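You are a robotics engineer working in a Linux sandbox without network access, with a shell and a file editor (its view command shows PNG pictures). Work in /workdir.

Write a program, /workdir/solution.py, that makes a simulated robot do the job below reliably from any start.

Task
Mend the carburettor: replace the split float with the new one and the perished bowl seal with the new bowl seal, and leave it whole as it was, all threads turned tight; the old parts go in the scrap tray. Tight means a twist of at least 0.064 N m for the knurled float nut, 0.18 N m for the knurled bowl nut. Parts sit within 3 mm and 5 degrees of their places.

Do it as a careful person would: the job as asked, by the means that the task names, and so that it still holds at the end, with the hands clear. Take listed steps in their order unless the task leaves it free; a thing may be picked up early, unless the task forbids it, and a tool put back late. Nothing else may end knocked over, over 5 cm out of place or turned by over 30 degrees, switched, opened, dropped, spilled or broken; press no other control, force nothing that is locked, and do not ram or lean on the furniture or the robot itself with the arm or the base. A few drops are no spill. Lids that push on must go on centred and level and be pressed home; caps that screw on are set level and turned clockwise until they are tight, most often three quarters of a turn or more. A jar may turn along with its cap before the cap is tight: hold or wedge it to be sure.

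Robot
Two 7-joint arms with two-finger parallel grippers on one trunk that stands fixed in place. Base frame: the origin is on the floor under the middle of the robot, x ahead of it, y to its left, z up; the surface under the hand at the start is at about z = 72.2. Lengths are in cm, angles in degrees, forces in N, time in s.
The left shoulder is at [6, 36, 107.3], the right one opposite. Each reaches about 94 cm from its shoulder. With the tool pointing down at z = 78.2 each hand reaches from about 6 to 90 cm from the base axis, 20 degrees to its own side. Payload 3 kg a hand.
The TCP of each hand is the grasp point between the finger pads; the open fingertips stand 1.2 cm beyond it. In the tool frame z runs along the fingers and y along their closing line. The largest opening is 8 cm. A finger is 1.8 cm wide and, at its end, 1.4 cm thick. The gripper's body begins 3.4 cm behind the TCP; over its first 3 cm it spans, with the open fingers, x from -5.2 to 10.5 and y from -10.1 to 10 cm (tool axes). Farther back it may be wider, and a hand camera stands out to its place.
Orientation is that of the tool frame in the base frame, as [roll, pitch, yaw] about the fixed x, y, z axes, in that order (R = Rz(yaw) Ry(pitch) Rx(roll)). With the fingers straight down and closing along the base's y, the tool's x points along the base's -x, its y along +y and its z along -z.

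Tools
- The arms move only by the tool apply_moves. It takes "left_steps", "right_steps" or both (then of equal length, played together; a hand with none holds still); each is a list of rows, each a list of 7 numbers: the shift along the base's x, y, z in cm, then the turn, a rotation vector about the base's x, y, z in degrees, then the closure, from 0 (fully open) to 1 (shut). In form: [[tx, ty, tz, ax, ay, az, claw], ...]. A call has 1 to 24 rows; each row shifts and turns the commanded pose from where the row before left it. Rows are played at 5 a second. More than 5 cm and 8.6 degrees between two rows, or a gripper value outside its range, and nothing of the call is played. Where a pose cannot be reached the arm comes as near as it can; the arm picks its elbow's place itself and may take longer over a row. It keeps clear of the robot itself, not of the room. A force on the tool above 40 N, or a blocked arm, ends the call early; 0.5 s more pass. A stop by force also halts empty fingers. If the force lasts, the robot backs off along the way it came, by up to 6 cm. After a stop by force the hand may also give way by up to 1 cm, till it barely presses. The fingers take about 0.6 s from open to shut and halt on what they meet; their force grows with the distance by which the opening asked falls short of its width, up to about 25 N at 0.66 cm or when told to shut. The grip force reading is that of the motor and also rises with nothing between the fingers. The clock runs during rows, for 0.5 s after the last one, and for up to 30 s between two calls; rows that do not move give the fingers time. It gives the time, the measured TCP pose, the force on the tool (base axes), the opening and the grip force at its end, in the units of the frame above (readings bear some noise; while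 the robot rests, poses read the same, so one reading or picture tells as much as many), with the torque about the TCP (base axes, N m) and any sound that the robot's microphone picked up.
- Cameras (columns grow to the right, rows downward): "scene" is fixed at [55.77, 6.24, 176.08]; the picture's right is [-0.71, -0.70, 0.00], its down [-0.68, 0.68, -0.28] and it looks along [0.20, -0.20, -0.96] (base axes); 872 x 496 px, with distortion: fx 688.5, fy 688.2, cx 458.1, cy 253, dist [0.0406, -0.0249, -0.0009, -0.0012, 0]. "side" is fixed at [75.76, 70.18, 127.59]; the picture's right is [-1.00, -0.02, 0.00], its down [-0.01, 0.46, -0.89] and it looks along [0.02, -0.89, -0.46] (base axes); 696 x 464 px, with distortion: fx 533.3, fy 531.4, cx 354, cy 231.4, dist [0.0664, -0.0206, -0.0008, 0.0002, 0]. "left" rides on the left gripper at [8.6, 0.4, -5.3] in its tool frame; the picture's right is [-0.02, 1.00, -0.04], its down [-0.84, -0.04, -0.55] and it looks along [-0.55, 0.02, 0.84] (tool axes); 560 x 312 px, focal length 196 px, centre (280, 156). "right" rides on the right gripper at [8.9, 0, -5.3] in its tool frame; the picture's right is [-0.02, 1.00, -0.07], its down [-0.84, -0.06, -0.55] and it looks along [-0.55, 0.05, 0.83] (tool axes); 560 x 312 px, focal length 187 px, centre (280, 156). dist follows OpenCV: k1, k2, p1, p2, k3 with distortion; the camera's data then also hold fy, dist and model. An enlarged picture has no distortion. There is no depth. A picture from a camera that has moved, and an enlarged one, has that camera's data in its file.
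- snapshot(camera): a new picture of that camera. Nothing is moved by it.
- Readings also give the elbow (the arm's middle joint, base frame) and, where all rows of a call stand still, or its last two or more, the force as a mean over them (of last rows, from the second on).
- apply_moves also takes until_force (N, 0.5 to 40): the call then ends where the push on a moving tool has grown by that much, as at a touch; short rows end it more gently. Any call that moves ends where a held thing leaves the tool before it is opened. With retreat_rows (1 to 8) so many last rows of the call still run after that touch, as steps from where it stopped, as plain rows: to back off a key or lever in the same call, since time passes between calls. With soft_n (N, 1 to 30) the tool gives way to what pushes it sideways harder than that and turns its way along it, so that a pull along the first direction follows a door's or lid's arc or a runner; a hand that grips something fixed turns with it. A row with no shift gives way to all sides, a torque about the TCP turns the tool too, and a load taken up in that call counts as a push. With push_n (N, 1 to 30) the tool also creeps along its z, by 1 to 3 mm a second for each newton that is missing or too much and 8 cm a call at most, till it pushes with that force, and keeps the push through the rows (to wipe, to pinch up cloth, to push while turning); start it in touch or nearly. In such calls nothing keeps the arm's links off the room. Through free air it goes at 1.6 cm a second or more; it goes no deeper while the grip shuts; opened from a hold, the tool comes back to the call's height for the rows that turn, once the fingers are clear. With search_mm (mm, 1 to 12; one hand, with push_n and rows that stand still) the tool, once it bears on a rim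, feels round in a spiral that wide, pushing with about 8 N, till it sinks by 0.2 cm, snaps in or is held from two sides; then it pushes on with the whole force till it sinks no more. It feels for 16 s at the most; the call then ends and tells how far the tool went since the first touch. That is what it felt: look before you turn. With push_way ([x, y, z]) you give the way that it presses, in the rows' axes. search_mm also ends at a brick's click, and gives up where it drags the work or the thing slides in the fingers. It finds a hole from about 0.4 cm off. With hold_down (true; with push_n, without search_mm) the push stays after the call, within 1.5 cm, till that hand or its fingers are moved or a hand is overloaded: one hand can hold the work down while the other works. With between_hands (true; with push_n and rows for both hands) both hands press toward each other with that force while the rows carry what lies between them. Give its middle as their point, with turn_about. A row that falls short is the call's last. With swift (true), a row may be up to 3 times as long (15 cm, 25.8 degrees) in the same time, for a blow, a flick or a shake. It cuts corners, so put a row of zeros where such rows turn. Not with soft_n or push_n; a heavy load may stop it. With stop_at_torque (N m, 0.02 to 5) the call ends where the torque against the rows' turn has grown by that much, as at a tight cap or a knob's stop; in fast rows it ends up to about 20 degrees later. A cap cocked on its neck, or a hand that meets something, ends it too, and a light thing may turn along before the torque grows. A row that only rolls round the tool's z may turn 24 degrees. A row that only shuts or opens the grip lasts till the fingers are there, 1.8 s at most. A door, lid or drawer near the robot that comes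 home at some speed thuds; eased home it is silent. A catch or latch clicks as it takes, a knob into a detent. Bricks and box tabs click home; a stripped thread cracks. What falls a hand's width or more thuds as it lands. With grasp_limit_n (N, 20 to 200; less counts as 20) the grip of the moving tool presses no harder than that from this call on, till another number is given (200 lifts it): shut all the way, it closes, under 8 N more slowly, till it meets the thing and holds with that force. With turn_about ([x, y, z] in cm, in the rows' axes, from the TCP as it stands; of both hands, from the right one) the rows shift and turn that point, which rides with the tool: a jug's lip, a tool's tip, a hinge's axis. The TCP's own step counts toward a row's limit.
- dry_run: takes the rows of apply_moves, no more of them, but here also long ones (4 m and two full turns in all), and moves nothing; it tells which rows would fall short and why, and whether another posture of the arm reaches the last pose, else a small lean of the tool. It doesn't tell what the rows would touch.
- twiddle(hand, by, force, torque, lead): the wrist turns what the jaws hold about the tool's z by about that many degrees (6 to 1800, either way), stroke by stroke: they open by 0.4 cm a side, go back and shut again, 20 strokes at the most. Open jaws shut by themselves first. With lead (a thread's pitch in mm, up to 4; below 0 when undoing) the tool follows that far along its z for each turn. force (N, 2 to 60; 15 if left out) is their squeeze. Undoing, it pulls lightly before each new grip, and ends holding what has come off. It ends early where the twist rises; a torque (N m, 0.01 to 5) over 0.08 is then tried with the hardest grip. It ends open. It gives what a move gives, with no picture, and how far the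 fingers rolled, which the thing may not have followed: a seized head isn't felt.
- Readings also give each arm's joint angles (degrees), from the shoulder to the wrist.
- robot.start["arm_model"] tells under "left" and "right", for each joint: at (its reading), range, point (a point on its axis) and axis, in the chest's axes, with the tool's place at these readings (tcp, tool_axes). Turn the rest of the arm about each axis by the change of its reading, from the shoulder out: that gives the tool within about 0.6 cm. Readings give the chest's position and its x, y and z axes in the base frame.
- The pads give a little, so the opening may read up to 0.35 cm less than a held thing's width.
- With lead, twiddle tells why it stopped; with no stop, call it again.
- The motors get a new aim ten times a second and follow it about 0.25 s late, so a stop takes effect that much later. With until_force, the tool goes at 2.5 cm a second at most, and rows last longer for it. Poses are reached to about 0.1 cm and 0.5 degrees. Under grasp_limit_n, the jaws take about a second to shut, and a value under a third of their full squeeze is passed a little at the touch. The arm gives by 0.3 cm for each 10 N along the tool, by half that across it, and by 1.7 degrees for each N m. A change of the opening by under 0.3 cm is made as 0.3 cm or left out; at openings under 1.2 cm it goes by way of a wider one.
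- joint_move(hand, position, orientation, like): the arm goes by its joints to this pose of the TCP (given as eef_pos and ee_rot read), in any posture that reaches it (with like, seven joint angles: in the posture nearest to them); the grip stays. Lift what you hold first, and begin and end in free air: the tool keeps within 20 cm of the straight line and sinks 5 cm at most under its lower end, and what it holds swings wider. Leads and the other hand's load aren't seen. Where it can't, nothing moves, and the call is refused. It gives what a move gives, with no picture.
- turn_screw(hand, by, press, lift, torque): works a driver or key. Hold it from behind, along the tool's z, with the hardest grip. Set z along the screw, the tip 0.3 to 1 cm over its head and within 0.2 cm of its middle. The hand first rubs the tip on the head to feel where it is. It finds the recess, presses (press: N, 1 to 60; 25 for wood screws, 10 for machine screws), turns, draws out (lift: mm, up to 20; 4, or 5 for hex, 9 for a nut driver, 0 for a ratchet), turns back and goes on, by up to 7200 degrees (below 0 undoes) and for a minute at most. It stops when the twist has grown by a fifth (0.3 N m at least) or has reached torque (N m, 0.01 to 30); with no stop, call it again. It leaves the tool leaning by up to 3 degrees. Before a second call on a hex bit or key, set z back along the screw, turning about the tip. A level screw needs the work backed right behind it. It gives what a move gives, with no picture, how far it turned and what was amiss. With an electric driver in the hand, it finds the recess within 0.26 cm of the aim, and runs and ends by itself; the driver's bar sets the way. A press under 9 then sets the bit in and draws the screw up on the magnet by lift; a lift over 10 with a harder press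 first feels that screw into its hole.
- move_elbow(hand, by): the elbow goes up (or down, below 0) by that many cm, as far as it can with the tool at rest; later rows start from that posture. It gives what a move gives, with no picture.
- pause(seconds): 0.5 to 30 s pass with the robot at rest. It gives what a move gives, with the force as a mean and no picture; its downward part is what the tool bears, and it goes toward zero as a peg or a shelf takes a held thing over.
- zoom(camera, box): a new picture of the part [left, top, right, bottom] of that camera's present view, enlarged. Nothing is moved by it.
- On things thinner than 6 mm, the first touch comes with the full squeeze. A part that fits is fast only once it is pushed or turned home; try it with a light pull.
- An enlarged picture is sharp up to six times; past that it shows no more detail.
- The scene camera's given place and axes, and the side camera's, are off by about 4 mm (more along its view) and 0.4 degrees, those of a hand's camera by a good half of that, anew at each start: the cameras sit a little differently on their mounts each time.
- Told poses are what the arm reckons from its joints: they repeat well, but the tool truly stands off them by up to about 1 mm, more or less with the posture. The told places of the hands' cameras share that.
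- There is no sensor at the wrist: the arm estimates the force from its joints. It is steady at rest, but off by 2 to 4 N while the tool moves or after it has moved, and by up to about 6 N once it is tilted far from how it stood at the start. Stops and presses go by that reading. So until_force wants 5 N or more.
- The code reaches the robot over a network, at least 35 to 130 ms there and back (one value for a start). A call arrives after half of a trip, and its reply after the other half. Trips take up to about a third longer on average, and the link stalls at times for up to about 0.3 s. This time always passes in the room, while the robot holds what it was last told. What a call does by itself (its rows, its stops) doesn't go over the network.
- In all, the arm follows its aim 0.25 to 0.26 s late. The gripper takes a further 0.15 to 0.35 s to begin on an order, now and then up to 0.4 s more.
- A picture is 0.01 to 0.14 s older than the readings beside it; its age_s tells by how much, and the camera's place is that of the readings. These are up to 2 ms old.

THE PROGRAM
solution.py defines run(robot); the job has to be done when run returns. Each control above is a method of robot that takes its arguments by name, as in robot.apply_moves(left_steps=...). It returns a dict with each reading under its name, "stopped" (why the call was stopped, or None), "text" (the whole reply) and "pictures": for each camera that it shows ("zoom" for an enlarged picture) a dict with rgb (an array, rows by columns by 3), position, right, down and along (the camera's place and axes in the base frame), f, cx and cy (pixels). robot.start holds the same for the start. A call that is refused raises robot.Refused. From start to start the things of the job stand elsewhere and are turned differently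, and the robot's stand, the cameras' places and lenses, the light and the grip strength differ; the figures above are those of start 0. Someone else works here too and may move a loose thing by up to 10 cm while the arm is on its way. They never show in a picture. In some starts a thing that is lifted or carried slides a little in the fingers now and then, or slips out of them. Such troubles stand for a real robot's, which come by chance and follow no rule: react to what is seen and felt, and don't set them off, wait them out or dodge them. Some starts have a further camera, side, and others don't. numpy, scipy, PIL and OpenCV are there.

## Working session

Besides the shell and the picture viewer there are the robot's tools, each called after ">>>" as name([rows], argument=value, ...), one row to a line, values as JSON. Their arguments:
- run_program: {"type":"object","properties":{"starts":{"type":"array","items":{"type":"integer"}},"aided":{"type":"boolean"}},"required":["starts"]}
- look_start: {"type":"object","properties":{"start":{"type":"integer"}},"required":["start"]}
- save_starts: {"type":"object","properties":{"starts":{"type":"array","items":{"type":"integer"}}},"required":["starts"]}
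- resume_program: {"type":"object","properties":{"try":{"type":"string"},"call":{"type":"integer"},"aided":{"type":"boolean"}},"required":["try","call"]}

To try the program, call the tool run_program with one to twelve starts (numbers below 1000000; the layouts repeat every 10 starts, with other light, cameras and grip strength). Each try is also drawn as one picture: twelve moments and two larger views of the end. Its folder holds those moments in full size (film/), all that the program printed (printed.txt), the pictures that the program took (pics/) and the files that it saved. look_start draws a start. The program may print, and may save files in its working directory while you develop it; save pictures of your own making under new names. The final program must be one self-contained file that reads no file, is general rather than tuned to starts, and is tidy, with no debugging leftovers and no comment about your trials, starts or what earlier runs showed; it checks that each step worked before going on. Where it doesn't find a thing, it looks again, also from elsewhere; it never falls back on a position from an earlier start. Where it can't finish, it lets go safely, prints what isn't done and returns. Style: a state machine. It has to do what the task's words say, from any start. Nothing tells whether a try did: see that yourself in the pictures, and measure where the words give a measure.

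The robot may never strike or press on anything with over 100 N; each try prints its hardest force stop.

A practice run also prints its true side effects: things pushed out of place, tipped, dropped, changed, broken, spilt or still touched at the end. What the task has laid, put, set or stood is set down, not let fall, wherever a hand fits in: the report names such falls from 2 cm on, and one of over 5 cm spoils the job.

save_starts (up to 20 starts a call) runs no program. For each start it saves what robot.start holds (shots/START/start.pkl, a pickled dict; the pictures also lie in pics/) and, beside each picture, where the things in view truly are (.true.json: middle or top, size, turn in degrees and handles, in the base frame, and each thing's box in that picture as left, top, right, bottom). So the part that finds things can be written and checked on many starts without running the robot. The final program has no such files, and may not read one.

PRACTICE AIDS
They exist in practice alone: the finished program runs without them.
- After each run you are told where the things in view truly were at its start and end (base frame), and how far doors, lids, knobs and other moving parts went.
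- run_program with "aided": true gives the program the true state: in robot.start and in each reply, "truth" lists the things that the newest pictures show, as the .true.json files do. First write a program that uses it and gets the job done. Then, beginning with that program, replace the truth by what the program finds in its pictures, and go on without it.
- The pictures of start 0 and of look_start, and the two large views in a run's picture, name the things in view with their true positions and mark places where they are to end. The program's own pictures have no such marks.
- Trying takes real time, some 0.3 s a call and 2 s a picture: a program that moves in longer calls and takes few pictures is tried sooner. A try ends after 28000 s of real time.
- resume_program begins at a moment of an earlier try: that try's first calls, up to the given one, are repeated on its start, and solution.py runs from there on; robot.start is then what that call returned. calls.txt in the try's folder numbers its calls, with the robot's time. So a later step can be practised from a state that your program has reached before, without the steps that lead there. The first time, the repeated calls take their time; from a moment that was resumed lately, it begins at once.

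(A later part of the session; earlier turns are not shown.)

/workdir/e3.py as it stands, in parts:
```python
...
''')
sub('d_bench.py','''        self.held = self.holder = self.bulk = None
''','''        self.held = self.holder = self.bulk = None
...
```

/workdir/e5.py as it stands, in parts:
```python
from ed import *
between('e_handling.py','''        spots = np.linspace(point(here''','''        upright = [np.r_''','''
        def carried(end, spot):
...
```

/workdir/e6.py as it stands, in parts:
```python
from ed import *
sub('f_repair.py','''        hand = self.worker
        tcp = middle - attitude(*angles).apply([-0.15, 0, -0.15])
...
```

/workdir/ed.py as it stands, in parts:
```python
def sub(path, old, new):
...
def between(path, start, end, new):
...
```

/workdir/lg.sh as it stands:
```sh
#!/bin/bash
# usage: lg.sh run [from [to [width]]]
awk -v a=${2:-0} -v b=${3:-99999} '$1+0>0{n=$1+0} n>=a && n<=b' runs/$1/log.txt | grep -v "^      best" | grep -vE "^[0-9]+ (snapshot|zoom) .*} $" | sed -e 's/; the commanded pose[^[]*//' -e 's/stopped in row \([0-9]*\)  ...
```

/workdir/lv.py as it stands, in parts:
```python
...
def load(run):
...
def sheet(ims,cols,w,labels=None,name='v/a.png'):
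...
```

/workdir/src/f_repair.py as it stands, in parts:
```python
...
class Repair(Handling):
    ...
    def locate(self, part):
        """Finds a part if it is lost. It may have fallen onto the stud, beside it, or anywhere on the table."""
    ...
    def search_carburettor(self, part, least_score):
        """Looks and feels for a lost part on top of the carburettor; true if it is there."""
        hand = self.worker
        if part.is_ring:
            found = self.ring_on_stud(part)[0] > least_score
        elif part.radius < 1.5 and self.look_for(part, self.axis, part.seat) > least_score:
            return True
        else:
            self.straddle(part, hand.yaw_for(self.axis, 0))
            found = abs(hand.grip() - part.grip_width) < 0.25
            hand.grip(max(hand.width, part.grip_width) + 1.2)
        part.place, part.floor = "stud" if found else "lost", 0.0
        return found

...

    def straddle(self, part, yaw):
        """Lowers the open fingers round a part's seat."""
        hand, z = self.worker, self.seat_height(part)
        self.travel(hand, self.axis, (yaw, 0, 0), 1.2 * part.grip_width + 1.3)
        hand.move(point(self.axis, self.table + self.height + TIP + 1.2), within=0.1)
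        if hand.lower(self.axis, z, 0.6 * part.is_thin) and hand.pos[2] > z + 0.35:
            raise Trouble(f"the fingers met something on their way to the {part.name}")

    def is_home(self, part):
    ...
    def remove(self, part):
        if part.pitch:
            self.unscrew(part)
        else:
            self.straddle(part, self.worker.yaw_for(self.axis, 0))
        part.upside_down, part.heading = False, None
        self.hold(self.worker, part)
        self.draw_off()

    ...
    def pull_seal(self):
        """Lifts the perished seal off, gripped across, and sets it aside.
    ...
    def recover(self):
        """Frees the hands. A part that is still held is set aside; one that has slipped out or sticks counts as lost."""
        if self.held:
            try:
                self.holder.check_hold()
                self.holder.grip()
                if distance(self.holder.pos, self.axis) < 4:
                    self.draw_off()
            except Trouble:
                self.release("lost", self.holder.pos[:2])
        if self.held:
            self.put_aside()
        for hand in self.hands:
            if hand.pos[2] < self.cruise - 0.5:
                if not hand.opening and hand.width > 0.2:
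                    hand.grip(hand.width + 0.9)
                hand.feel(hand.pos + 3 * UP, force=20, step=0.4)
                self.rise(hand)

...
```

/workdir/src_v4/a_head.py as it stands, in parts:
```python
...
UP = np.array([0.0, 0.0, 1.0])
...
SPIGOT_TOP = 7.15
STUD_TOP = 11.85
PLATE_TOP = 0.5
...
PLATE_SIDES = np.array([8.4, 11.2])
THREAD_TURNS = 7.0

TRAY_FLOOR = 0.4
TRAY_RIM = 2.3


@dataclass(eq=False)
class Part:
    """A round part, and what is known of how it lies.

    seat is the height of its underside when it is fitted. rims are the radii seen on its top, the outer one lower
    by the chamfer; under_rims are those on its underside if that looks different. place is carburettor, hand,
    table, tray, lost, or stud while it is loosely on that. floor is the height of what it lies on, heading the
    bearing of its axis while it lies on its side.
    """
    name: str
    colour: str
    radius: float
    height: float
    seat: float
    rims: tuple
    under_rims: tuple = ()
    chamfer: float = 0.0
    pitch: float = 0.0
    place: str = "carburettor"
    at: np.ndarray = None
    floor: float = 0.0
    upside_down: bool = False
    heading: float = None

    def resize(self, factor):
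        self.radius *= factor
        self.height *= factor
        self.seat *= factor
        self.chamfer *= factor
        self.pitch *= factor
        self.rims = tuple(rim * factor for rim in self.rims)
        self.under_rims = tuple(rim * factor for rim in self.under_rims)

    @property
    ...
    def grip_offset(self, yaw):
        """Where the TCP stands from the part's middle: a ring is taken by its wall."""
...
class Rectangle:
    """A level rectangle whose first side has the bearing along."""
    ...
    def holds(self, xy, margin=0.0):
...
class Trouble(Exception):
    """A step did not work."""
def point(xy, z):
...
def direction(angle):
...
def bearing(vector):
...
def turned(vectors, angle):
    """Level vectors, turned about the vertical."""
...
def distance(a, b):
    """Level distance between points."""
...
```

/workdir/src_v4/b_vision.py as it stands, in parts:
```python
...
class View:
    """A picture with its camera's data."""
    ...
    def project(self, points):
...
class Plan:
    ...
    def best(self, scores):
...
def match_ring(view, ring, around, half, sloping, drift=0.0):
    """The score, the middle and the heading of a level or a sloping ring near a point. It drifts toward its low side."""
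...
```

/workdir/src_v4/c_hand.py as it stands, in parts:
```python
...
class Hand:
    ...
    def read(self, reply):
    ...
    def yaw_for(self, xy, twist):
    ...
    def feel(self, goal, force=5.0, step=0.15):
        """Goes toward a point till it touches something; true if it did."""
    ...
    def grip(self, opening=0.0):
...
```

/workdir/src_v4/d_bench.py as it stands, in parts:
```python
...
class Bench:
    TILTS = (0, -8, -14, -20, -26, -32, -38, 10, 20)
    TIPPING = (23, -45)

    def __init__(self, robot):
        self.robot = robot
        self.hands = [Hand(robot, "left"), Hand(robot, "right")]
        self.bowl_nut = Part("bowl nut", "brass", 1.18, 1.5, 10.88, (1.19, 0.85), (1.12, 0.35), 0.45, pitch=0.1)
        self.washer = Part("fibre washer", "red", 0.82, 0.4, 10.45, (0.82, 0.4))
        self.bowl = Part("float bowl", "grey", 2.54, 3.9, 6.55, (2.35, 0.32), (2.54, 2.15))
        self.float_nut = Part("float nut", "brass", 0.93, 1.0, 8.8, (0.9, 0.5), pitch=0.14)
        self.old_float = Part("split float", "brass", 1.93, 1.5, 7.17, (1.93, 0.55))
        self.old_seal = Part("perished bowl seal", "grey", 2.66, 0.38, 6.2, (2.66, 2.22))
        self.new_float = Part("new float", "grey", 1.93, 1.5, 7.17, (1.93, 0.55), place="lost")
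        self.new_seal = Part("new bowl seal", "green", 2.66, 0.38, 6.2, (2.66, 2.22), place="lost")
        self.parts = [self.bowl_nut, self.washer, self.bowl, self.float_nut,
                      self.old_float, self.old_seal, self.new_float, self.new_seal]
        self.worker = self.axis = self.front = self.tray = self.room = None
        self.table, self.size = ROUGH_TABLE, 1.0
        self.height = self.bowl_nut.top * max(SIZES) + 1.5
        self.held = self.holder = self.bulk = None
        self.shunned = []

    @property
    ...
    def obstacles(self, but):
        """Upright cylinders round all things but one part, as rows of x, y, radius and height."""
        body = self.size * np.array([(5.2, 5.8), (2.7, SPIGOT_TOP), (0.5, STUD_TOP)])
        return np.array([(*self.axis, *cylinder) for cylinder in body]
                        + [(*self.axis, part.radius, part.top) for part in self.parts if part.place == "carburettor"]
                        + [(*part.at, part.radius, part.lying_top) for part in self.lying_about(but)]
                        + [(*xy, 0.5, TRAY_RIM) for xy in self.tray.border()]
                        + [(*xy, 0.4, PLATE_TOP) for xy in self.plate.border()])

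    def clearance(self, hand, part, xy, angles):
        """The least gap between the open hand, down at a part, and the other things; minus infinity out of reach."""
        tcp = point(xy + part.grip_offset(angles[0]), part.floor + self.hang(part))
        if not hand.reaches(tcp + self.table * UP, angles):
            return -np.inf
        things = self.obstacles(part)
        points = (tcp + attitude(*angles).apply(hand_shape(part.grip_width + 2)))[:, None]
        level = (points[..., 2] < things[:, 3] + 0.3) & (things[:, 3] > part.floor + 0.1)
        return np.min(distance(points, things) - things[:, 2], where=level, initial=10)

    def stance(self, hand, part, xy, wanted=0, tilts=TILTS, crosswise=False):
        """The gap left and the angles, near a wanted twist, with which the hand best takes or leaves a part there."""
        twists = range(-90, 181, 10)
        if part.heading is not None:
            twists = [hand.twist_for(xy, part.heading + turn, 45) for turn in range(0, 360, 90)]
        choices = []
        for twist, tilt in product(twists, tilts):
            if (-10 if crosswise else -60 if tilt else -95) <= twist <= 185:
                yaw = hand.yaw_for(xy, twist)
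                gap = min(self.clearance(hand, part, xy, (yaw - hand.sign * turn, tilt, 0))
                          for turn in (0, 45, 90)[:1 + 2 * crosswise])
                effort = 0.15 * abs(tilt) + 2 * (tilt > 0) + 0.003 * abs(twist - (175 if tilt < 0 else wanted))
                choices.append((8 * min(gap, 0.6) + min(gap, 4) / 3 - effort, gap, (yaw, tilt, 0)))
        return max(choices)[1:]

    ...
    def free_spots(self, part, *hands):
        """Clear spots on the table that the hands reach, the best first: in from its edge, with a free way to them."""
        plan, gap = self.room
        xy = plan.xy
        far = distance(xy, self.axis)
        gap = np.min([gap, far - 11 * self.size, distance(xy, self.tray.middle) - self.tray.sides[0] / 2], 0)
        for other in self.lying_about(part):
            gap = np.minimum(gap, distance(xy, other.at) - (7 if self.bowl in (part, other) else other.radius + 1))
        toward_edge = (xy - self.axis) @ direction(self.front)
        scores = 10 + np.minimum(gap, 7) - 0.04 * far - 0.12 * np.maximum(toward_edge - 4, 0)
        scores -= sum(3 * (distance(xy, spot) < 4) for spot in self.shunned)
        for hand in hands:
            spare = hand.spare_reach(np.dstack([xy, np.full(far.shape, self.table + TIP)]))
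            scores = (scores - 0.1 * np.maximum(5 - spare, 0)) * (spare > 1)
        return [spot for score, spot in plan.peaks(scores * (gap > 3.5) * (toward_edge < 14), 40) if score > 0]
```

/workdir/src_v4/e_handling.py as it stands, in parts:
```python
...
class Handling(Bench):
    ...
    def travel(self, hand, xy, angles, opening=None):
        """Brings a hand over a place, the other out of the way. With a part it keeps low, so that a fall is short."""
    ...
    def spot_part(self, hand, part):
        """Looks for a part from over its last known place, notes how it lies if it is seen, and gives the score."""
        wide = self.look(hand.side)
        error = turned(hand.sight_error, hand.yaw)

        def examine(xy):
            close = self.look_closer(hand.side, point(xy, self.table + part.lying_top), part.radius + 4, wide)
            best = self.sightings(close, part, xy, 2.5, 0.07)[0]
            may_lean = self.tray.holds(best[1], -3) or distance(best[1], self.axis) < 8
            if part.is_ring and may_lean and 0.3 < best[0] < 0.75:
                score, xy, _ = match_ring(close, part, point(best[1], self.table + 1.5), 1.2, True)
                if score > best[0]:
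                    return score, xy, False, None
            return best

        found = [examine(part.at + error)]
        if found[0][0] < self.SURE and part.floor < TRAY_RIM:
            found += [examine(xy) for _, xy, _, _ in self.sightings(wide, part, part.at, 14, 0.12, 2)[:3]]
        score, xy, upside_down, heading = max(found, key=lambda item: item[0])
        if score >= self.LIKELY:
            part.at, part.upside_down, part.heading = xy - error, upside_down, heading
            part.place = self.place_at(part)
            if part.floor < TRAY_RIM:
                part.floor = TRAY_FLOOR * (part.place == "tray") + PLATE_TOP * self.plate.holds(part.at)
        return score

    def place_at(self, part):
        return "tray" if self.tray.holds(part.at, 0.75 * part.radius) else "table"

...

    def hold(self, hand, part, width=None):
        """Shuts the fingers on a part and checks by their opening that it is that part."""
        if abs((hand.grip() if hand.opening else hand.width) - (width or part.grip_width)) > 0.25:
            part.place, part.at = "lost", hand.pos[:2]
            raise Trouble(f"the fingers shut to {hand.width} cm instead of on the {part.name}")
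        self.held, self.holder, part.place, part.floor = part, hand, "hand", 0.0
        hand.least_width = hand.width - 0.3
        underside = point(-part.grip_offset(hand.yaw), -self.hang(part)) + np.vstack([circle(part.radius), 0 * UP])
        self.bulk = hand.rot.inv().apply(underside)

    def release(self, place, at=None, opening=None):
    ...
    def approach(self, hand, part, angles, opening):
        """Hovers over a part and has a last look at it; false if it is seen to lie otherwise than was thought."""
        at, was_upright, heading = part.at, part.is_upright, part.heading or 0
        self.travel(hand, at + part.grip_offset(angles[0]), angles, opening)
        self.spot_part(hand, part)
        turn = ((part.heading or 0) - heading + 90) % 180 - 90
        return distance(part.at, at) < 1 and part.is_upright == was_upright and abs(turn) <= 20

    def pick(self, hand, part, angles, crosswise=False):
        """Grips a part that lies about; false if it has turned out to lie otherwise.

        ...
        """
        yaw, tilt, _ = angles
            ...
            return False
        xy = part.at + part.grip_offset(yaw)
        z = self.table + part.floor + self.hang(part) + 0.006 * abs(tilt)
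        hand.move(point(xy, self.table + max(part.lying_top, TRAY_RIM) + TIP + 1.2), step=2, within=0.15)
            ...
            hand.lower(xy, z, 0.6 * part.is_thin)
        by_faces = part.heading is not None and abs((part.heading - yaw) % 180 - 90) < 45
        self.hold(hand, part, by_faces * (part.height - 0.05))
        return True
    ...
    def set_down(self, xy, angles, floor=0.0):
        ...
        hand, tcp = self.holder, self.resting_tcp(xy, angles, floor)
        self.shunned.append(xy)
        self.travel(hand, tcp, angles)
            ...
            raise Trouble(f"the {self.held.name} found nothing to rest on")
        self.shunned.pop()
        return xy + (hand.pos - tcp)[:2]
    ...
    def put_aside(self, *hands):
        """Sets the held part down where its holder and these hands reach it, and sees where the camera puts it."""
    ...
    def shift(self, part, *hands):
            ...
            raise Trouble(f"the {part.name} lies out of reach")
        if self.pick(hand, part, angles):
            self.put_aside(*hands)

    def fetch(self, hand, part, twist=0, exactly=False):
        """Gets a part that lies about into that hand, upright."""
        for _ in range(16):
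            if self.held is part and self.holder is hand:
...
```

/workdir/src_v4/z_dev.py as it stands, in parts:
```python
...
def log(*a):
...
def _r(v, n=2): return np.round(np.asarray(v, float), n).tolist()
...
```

```bash
cd /workdir && for s in 3 8; do echo == $s; ./lg.sh 049_start$s 192 420 400 | grep "split float" | sed -e 's/ F \[[^]]*\]//' -e 's/ n[0-9]* d\[[^]]*\]//' | cut -c1-170 | head -42; done
```

```text
== 3
!!!!! TROUBLE scrap the split float the part slipped out of the fingers
===== take off the split float call 197 axis [72.3,8.69] table 72.9 size 1.12 front 182.0 real 400
199 snapshot look<spot_part<spot_part {'camera': 'left'}  [split float [77.1,28.7,75.1] t32 y-169]
  SPOT split float 0.47 tray [77.34,28.73] floor 0.4  40
  SPOT split float 0.5 tray [77.36,28.8] floor 0.4  30
  SPOT split float 0.35 lost [51.78,1.49] floor 0.0  None
  SPOT split float 0.3 lost [51.66,7.97] floor 0.0  None
  SPOT split float 0.38 lost [63.31,8.38] floor 0.0  None
  SPOT split float 0.19 lost [69.52,0.13] floor 0.0  None
  SPOT split float 0.5 tray [77.14,28.66] floor 0.4  50
  SPOT split float 0.27 lost [79.4,3.15] floor 0.0  None
  SPOT split float 0.54 tray [77.01,28.74] floor 0.4  110
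  SPOT split float 0.47 tray [77.34,28.78] floor 0.4  30
  SPOT split float 0.46 tray [77.38,28.85] floor 0.4  30
  SPOT split float 0.34 lost [51.78,1.49] floor 0.0  None
  SPOT split float 0.32 lost [51.66,7.97] floor 0.0  None
  SPOT split float 0.38 lost [63.31,8.38] floor 0.0  None
  SPOT split float 0.19 lost [69.52,0.13] floor 0.0  None
  SPOT split float 0.51 tray [77.11,28.6] floor 0.4  40
  SPOT split float 0.26 lost [79.4,3.15] floor 0.0  None
  SPOT split float 0.55 tray [77.01,28.74] floor 0.4  110
===== scrap the split float call 326 axis [72.3,8.69] table 72.9 size 1.12 front 182.0 real 563
338 travel<set_down<put_aside L o0.0  p [71.37,29.35,83.07] a [32.6,-0,0.5] w 0.0   [split float [77.5,29.2,74.9] t26 y-170] [OS [76.8,30.6,75.2] t143 y100]
== 8
192 snapshot look<spot_part<spot_part {'camera': 'right'}  [split float [62.4,15.1,72.3] t0 y-41]
  SPOT split float 0.92 table [62.45,15.18] floor 0.0  None
  SPOT split float 0.89 table [61.96,15.18] floor 0.0  None
204 move<travel<set_down L o0.0  p [61.96,15.19,75.74] a [169.8,-0.1,-0.1] w 4.07   [split float [62.4,15.1,74.7] t0 y-41]
  INJECT split float row 6 ['play','follow','travel','set_down','scrap']
207 travel<set_down<scrap L o0.0  p [81.59,23.58,75.96] a [168,0.2,0.2] w 0.0   [split float [79.5,22.8,73.6] t30 y-33]
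!!!!! TROUBLE scrap the split float the part slipped out of the fingers
===== take off the split float call 210 axis [73.79,0.53] table 71.54 size 1.066 front 176.0 real 440
  SPOT split float 0.56 tray [80.28,22.69] floor 0.4  0
  SPOT split float 0.53 tray [79.97,22.8] floor 0.4  170
  SPOT split float 0.53 table [68.69,-18.34] floor 0.0  120
  SPOT split float 0.33 lost [49.58,34.82] floor 0.0  None
  SPOT split float 0.23 lost [64.81,1.15] floor 0.0  None
  SPOT split float 0.31 lost [70.13,-7.7] floor 0.0  None
  SPOT split float 0.27 lost [71.31,9.18] floor 0.0  None
  SPOT split float 0.37 lost [80.26,-5.73] floor 0.0  None
  SPOT split float 0.42 lost [81.07,5.82] floor 0.0  None
  SPOT split float 0.58 tray [80.34,22.67] floor 0.4  0
===== scrap the split float call 309 axis [73.79,0.53] table 71.54 size 1.066 front 176.0 real 606
```

```bash
cd /workdir && ./lg.sh 049_start22 299 324 400 | grep -v "swing\|rise<" | sed -e 's/ n[0-9]* d\[[^]]*\]//' | cut -c1-180; ./lg.sh 049_start2 398 405 400 | grep -v "swing\|rise<" | sed -e 's/ n[0-9]* d\[[^]]*\]//' | cut -c1-180; cat lv.py | head -20
```

```text
300 travel<lower_onto_stud<_o L o0.0  p [74.01,9.44,87.71] a [-21.2,0.4,0.1] F [-0.6,0.1,0.7] w 0.0   [new float [70.7,5,73.7] t180 y-41]
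!!!!! TROUBLE fit the new float the part slipped out of the fingers
301 grip<release<recover L o0.9  p [74.01,9.43,87.68] a [-21.2,0.4,0.1] F [-1,1.1,1] w 0.99  
302 feel<recover L o0.9 uf20 p [73.97,9.45,90.6] a [-21.2,0.3,0.1] F [-2.2,-0.2,-0.4] w 0.99  
===== fit the new float call 302 axis [73.94,9.43] table 72.38 size 1.06 front 182.0 real 624
303 travel<straddle<search_carburettor L o6.1  p [73.96,9.38,89.95] a [-21.2,-0.3,-0.1] F [1.3,1.1,0.4] w 6.05  
304 move<straddle<search_carburettor L o6.1  p [73.9,9.4,88.01] a [-21.2,-0.2,-0.1] F [-1.7,-0.3,2.2] w 6.05  
305 move<straddle<search_carburettor L o6.1  p [73.97,9.48,87.86] a [-21.2,-0.3,-0.1] F [-0.8,0.1,1.3] w 6.05  
306 feel<lower<straddle L o6.1 uf5.0 p [73.94,9.48,82.09] a [-21.2,-0.3,-0.1] F [-0.2,1.1,1.3] w 6.05  
307 feel<lower<straddle L o6.1 uf5.0 p [73.95,9.48,81.86] a [-21.2,-0.3,-0.1] F [-0.3,0.4,0.4] w 6.05  
308 grip<search_carburettor<locate L o0.0  p [73.94,9.41,81.86] a [-21.3,-0.2,-0.2] F [-1.5,-3,0.3] w 0.99  
309 grip<search_carburettor<locate L o5.2  p [73.95,9.5,81.87] a [-21.3,-0.2,-0.2] F [-2.2,0.3,-0.1] w 5.13  
311 travel<look_for<search_table L o8.0  p [73.98,9.38,90.03] a [-21.3,-0.3,-0.2] F [-0.5,-0.4,0] w 7.99  
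  SPOT new float 0.92 table [71,4.69] floor 0.5  None
316 travel<approach<pick L o6.0  p [71.03,4.76,89.93] a [-126.1,-25.8,0] F [-1.7,2.3,0.1] w 5.98  
  SPOT new float 0.82 table [70.72,4.9] floor 0.5  None
319 move<pick<shift L o6.0  p [70.72,4.92,77.07] a [-126,-25.8,0.1] F [-0.8,0.8,0.5] w 5.98  
320 feel<lower<pick L o6.0 uf5.0 p [70.77,4.93,76.04] a [-126,-25.8,0.1] F [0.3,1.5,2.6] w 5.98 r6 TOUCH
321 feel<lower<pick L o6.0 uf5.0 p [70.81,4.94,76.02] a [-125.9,-26.1,0.3] F [-1.1,0,2.4] w 5.98 r4 TOUCH
!!!!! TROUBLE fit the new float the fingers met something on their way to the new float
322 feel<recover L o6.0 uf20 p [70.76,4.9,79.04] a [-125.9,-26.1,0.3] F [0.6,0.4,1.3] w 5.98  
===== fit the new float call 323 axis [73.94,9.43] table 72.38 size 1.06 front 182.0 real 652
324 travel<straddle<search_carburettor L o6.1  p [73.87,9.39,90.05] a [-21.3,0.3,-0.1] F [-1.2,0.6,0.1] w 5.98  
399 travel<lower_onto_stud<_o L o0.0  p [73.93,9.48,89.22] a [-21.5,0.1,-0.1] F [-0.3,0.3,-0.2] w 0.0   [new float [73.9,9.4,80.6] t0 y-129] [float bowl [73.8,8.4,82.4] t28 y5]
!!!!! TROUBLE fit the bowl the part slipped out of the fingers
400 grip<release<recover L o0.9  p [73.93,9.49,89.22] a [-21.5,0.1,-0.1] F [-0.4,0.3,-0.2] w 0.99  
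401 feel<recover L o0.9 uf20 p [73.93,9.53,92.21] a [-21.5,0.1,-0.1] F [-1.1,-0.5,0.4] w 0.99  
===== fit the bowl call 401 axis [73.93,9.5] table 72.36 size 1.057 front 184.0 real 817
402 travel<straddle<search_carburettor L o7.6  p [73.97,9.49,89.97] a [-21,-0.3,0.2] F [-3.4,0.7,-0.3] w 7.62  
403 move<straddle<search_carburettor L o7.6  p [73.94,9.54,87.94] a [-21,-0.2,0.2] F [-0.9,-0.4,0.7] w 7.62  
404 feel<lower<straddle L o7.6 uf5.0 p [73.93,9.45,84.57] a [-21,-0.3,0] F [-0.7,0.7,1.3] w 7.62 r16 TOUCH[float bowl [73.8,8.3,82.4] t28 y3]
405 feel<lower<straddle L o7.6 uf5.0 p [73.96,9.4,84.53] a [-21,-0.2,-0.2] F [-1.5,1,0.8] w 7.62 r4 TOUCH[float bowl [73.8,8.4,82.4] t28 y4]
!!!!! TROUBLE fit the bowl the fingers met something on their way to the float bowl
import pickle,cv2,numpy as np
def load(run):
    out=[]
    with open(f'runs/{run}/views.pkl','rb') as f:
        while True:
            try: d=pickle.load(f)
            except Exception: break
            d['pic']['rgb']=cv2.imdecode(d['pic']['rgb'],1)[...,::-1]; d['run']=run; out.append(d)
    return out
def sheet(ims,cols,w,labels=None,name='v/a.png'):
    h=int(w*ims[0].shape[0]/ims[0].shape[1]); rows=-(-len(ims)//cols); S=np.zeros((rows*h,cols*w,3),np.uint8)
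    for i,im in enumerate(ims):
        t=cv2.resize(np.ascontiguousarray(im[...,::-1]),(w,h),interpolation=cv2.INTER_AREA)
        if labels: cv2.putText(t,str(labels[i]),(3,13),0,0.45,(0,0,255),1)
        S[i//cols*h:(i//cols+1)*h,i%cols*w:(i%cols+1)*w]=t
    cv2.imwrite(name,S)
```

```bash
cd /workdir && python3 - <<'E'
from lv import *
ims=[];L=[]
for run,ns in (('049_start22',(312,313,317,318)),('049_start9',(195,214)),('049_start3',(200,)),('049_start8',(213,214))):
    for d in load(run):
        if d['n'] in ns: ims.append(d['pic']['rgb']); L.append(f"{run} {d['n']}")
sheet(ims[:9],3,480,L)
E
```

```text
(no output)
```

View /workdir/v/a.png

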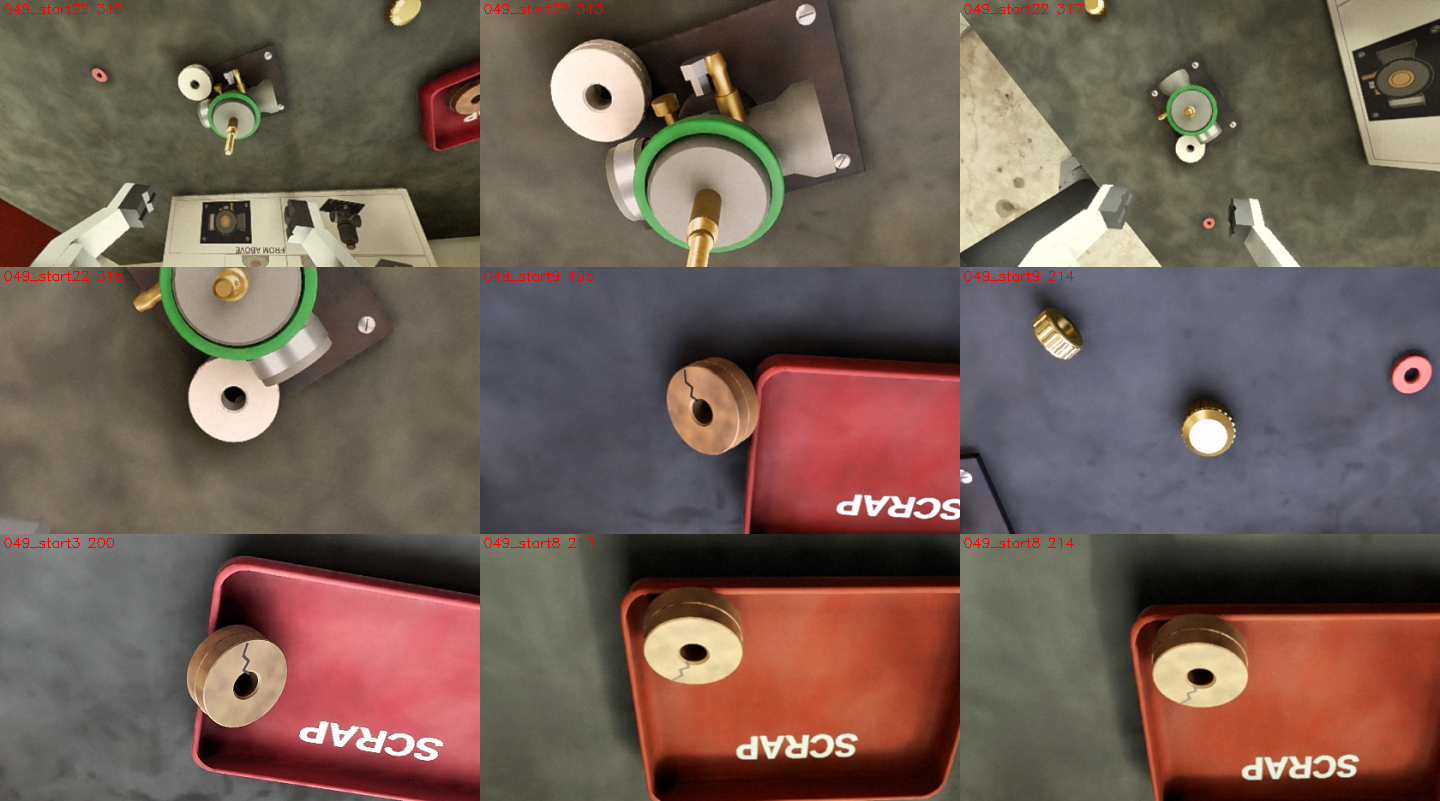

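```bash
cd /workdir && python3 - <<'E'
from lv import *
exec(open('src/a_head.py').read()+open('src/b_vision.py').read())
V=load('049_start22'); ims=[]
d=[d for d in V if 'ring_on_stud' in d['who'] and d['kind']=='zoom'][0]; v=View(d['pic']); k=d['size']; front=182
def grid(v,f,n,m):
    t,s=np.meshgrid(np.arange(n[0],n[1],1/35),np.arange(m[0],m[1],1/35))
    im=cv2.remap(v.rgb,v.project(f(t,s)).astype(np.float32),None,1).astype(np.uint8)
    im[::35]=im[::35]//2+100; im[:,::35]=im[:,::35]//2+100
    return im
F,S=point(direction(front),0),point(direction(front+90),0); O=point(d['axis'],d['table'])
a=grid(v,lambda t,s:O+k*(t[...,None]*S+s[...,None]*F+3.3*UP),(-7,7),(-6,6))
import json
p=json.load(open('start0/pics/000_side.json')); p['rgb']=cv2.imread('start0/pics/000_side.png')[...,::-1]
d2=[d for d in V if d['n']==313][0]; v2=View(d2['pic'])
b=grid(v2,lambda t,s:O+k*(t[...,None]*S-s[...,None]*UP),(-7,7),(-12,0))
F0=point(direction(165),0); c=grid(View(p),lambda t,s:np.array([71.2,-14.6,72.2])+(t[...,None]*F0-s[...,None]*UP),(-6,6),(-12,0))
cv2.imwrite('v/a.png',np.hstack([a,b,c])[...,::-1])
E
```

```text
(no output)
```

View /workdir/v/a.png

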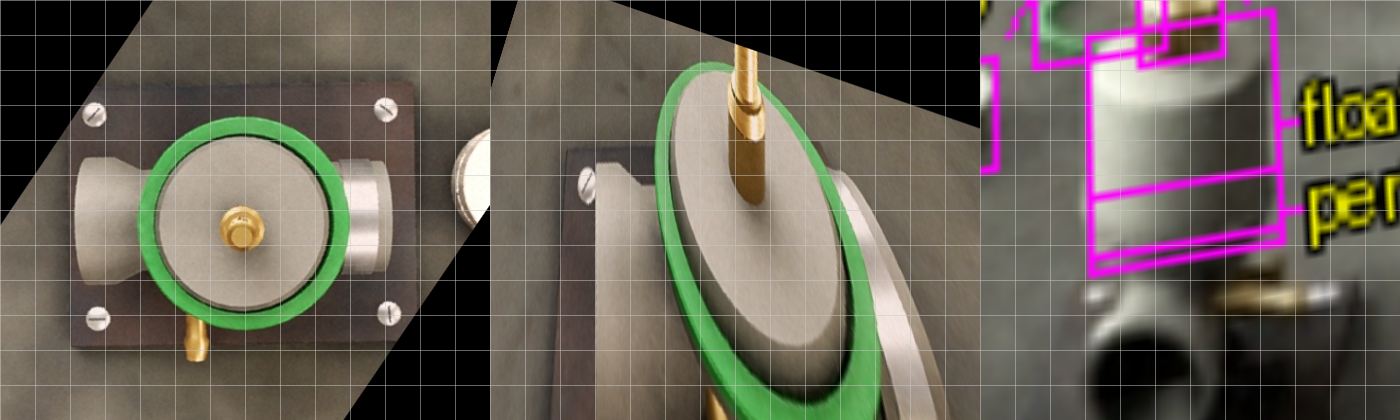

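```bash
cd /workdir && cat > e7.py <<'E'
from ed import *
sub('a_head.py','''THREAD_TURNS = 7.0
''','''THREAD_TURNS = 7.0

# Upright cylinders round its body, stud, pipes and inlet: the place to the front and the side, radius and height.
BODY = np.array([(0, 0, 2.9, SPIGOT_TOP), (0, 0, 1.8, STUD_TOP),
                 *product((-0.9, 0.9), (-3.7, 3.7), [1.2], [5.2]), *product([3.1], (-1.3, 1.3), [0.9], [5.5])])
''')
sub('a_head.py','''    bearing of its axis while it lies on its side.
''','''    bearing of its axis while it lies on its side. doubts counts the looks in a row that disagreed on that.
''')
sub('a_head.py','''    heading: float = None

''','''    heading: float = None
    doubts: int = 0

''')
sub('d_bench.py','''        body = self.size * np.array([(5.2, 5.8), (2.7, SPIGOT_TOP), (0.5, STUD_TOP)])
        return np.array([(*self.axis, *cylinder) for cylinder in body]
''','''        return np.array([(*self.axis + turned(row[:2], self.front), *row[2:]) for row in BODY * self.size]
''')
sub('d_bench.py','-32, -38, 10, 20)','-32, -38, -44, 10, 20, 30)')
sub('d_bench.py','''        return np.min(distance(points, things) - things[:, 2], where=level, initial=10)
''','''        gaps = np.maximum(distance(points, things) - things[:, 2], (points[..., 2] - things[:, 3] - 0.3) / 2)
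        return np.min(gaps, where=level, initial=10)
''')
sub('d_bench.py','''        self.shunned = []
''','''        self.failed_spots, self.failed_yaws = [], []
''')
sub('d_bench.py','in self.shunned','in self.failed_spots')
sub('e_handling.py','self.shunned.append','self.failed_spots.append')
sub('e_handling.py','self.shunned.pop','self.failed_spots.pop')
sub('d_bench.py','''                choices.append((8 *''','''                effort += sum(4 * (direction(yaw - failed)[0] > 0.95) for failed in self.failed_yaws)
                choices.append((8 *''')
# hold
between('e_handling.py','    def hold(self','        self.held, self.holder, part.place','''    def hold(self, hand, part, *other_widths):
        """Shuts the fingers on a part and checks by their opening that it is that part."""
        width = hand.grip() if hand.opening else hand.width
        if all(abs(width - expected) > 0.25 for expected in (part.grip_width, *other_widths)):
            part.place, part.at = "lost", hand.pos[:2]
            raise Trouble(f"the fingers shut to {width} cm instead of on the {part.name}")
        self.failed_yaws.clear()
''')
between('e_handling.py','        by_faces = part.heading','        return True','''        self.hold(hand, part, part.grip_width if part.heading is None else part.height - 0.05)
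''')
sub('e_handling.py','''        xy = part.at + part.grip_offset(yaw)
        z =''','''        self.failed_yaws.append(yaw)
        xy = part.at + part.grip_offset(yaw)
        z =''')
sub('e_handling.py','''        return distance(part.at, at) < 1 and part.is_upright == was_upright and abs(turn) <= 20
''','''        agrees = distance(part.at, at) < 1 and part.is_upright == was_upright and abs(turn) <= 20
        part.doubts = 0 if agrees or part.doubts > 1 and distance(part.at, at) < 1.5 else part.doubts + 1
        return not part.doubts
''')
sub('e_handling.py','''            if part.is_ring and may_lean and 0.3 < best[0] < 0.75:
                score, xy, _ = match_ring(close, part, point(best[1], self.table + 1.5), 1.2, True)
''','''            if may_lean and part.height < part.radius and part.floor < TRAY_RIM and 0.3 < best[0] < 0.75:
                middle = point(best[1], self.table + 0.4 * part.radius + part.height)
                score, xy, _ = match_ring(close, part, middle, 1.2, True)
''')
sub('e_handling.py','''                part.floor = TRAY_FLOOR * (part.place == "tray") + PLATE_TOP''','''                part.floor = TRAY_FLOOR * self.tray.holds(part.at) + PLATE_TOP''')
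sub('e_handling.py','self.tray.holds(part.at, 0.75 * part.radius)','self.tray.holds(part.at, part.radius + 0.8)')
sub('e_handling.py','''        if self.pick(hand, part, angles):
            self.put_aside(*hands)
''','''        if self.pick(hand, part, angles):
            overhang = 5.2 * self.size + part.radius - distance(part.at, self.axis)
            if overhang > 0 and hand.pos[2] < self.table + 4:
                hand.feel(hand.pos + point(overhang * direction(bearing(part.at - self.axis)), 0.5), 15, 0.3)
            self.put_aside(*hands)
''')
sub('f_repair.py','''            self.straddle(part, hand.yaw_for(self.axis, 0))
            found''','''            self.straddle(part, self.untried_yaw())
            found''')
sub('f_repair.py','''            self.straddle(part, self.worker.yaw_for(self.axis, 0))''','''            self.straddle(part, self.untried_yaw())''')
sub('f_repair.py','''    def straddle(self, part, yaw):''','''    def untried_yaw(self):
        return self.worker.yaw_for(self.axis, (0, 90, 45, 135)[len(self.failed_yaws) % 4])

    def straddle(self, part, yaw):''')
sub('f_repair.py','''and hand.pos[2] > z + 0.35:
            raise Trouble(f"the fingers met''','''and hand.pos[2] > z + 0.35:
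            self.failed_yaws.append(yaw)
            raise Trouble(f"the fingers met''')
E
python3 e7.py; grep -n "hold(hand, seal\|hold(hand, part\|hold(self.worker" src/*.py; grep -h "SPOT" runs/045_*/log.txt | grep tray | cut -c1-60 | head -24; python3 - <<'E'
import pickle,glob,numpy as np
exec(open('src/a_head.py').read())
for f in sorted(glob.glob('runs/045_*/snaps.pkl')):
    s=pickle.load(open(f,'rb')); d=s[max(s)][1]; t=Rectangle(**d['_tray'])
    print(f[5:16],np.round(t.sides,1),[np.round(t.sides/2-np.abs(turned(p['at']-t.middle,-t.along))-p['radius'],1).tolist() for p in d['_parts'] if p['place']=='tray'])
E
```

```text
src/e_handling.py:224:        self.hold(hand, part, part.grip_width if part.heading is None else part.height - 0.05)
src/e_handling.py:286:            self.hold(hand, part)
src/f_repair.py:204:        self.hold(self.worker, part)
src/f_repair.py:296:        self.hold(hand, seal, 2 * seal.radius - 0.1)
   SPOT split float 0.89 tray [85.37, 8.55] floor 0.4  None 
   SPOT perished bowl seal 0.85 tray [88.68, 13.74] floor 0.
   SPOT split float 0.88 tray [82.02, 18.55] floor 0.4  None
   SPOT perished bowl seal 0.91 tray [84.96, 25.15] floor 0.
   SPOT split float 0.85 tray [81.04, 37.04] floor 0.4  None
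   SPOT perished bowl seal 0.83 tray [80.06, 43.53] floor 0.
   SPOT split float 0.86 tray [76.83, 32.9] floor 0.4  None 
   SPOT perished bowl seal 0.85 tray [79.03, 39.84] floor 0.
   SPOT split float 0.86 tray [74.35, 47.36] floor 0.4  None
   SPOT perished bowl seal 0.83 tray [72.63, 53.68] floor 0.
   SPOT split float 0.9 tray [86.22, 12.61] floor 0.4  None 
   SPOT perished bowl seal 0.84 tray [87.48, 20.12] floor 0.
   SPOT split float 0.89 tray [83.49, 24.79] floor 0.4  None
   SPOT perished bowl seal 0.85 tray [84.75, 31.7] floor 0.4
   SPOT split float 0.88 tray [85.56, 15.93] floor 0.4  None
   SPOT perished bowl seal 0.86 tray [86.24, 23.08] floor 0.
   SPOT split float 0.87 tray [81.66, 23.9] floor 0.4  None 
   SPOT perished bowl seal 0.87 tray [83.76, 30.07] floor 0.
   SPOT split float 0.78 tray [80.2, 39.79] floor 0.4  None 
   SPOT perished bowl seal 0.85 tray [80.97, 46.85] floor 0.
045_start20 [15.9 11.2] [[2.8, 2.4], [2.4, 2.7]]
045_start21 [18.6 11.1] [[3.5, 2.5], [3.2, 2.2]]
045_start22 [17.  11.9] [[3.2, 2.5], [2.4, 2.6]]
045_start23 [19.1 11.5] [[3.9, 2.6], [2.9, 2.5]]
045_start24 [16.9 12.8] [[3.2, 2.5], [2.4, 2.5]]
045_start25 [19.  11.5] [[3.8, 1.7], [2.9, 2.5]]
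045_start26 [17.9 12.8] [[3.3, 2.3], [2.6, 2.5]]
045_start27 [18. 12.] [[3.6, 1.9], [2.2, 2.7]]
045_start28 [17. 12.] [[3.2, 2.6], [2.4, 2.5]]
045_start29 [18.  11.2] [[3.5, 2.6], [2.6, 2.6]]
```

```bash
cd /workdir && cat > e8.py <<'E'
from ed import *
sub('e_handling.py','*other_widths):','*widths):')
sub('e_handling.py','in (part.grip_width, *other_widths))','in widths or [part.grip_width])')
sub('e_handling.py','self.hold(hand, part, part.grip_width if part.heading is None else part.height - 0.05)','self.hold(hand, part, *([] if part.heading is None else [part.grip_width, part.height - 0.05]))')
sub('e_handling.py','''        return "tray" if self.tray.holds(part.at, part.radius + 0.8) else "table"
''','''        """A part is in the tray if it is clear of the rim; one that could not be moved may touch it."""
        margin = part.radius + 0.8 if self.setbacks < 4 else 0.75 * part.radius
        return "tray" if self.tray.holds(part.at, margin) else "table"
''')
sub('d_bench.py','''        self.failed_spots, self.failed_yaws = [], []
''','''        self.setbacks, self.failed_spots, self.failed_yaws = 0, [], []
''')
sub('e_handling.py','''        self.failed_yaws.clear()
''','''        self.setbacks, self.failed_yaws = 0, []
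''')
sub('f_repair.py','''            self.failed_yaws.append(yaw)
''','')
sub('f_repair.py','''        return self.worker.yaw_for(self.axis, (0, 90, 45, 135)[len(self.failed_yaws) % 4])''','''        """A yaw for work on the stud that changes after each trouble."""
        return self.worker.yaw_for(self.axis, (0, 90, 0, 45, 135)[self.setbacks % 5])''')
sub('f_repair.py','''counts as lost."""
''','''counts as lost."""
        self.setbacks += 1
''')
E
python3 e8.py; cat > x5.py <<'E'

# awkward drops: over the carburettor or the tray's rim
import random
_rng = random.Random()
_st0 = states
def states(job):
    S = _st0(job)
    def attempt(f, tag):
        for k in range(9):
            try:
                if k: job.recover()
                f(); log('RESULT', tag, 'ok', k, job.robot.n); return True
            except (Trouble, job.robot.Refused) as e: log('!!!!! TROUBLE', tag, e, job.robot.n)
        log('RESULT', tag, 'FAIL', job.robot.n)
        try: job.recover()
        except Trouble: pass
    def cyc():
        P = [job.new_float, job.washer, job.float_nut, job.bowl_nut, job.new_seal, job.bowl]
        _rng.shuffle(P); P = P + P
        bad = []
        for part in P:
            if part in bad or time.time() - _T0 > 2000: continue
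            hand = job.worker
            def get(): job.locate(part); job.fetch(hand, part, 0)
            if not attempt(get, 'get ' + part.name): bad.append(part); continue
            xy = job.axis + direction(job.front + _rng.uniform(-110, 110)) * _rng.choice([0.5, 1, 2, 3, 4, 5, 6])
            try:
                yaw = hand.yaw_for(xy, 0)
                job.travel(hand, xy + part.grip_offset(yaw), (yaw, 0, 0))
                job.release('lost', hand.pos[:2], hand.width + 0.6); job.robot.pause(seconds=1.0)
            except Trouble: pass
            log('DROP', part.name, _r(xy - job.axis), job.robot.n)
            job.recover()
            def back():
                job.locate(part)
                if part.place == 'stud':
                    if part.is_ring:
                        job.old_seal = part; job.pull_seal()
                    else: job.remove(part); job.put_aside()
                job.fetch(hand, part, 0, not part.is_ring); job.put_aside()
            if not attempt(back, 'back ' + part.name): bad.append(part)
        raise SystemExit
    return S[:11] + [('cyc', cyc, 0)]
E
python3 build.py --extra x5.py
```

```text
(no output)
```

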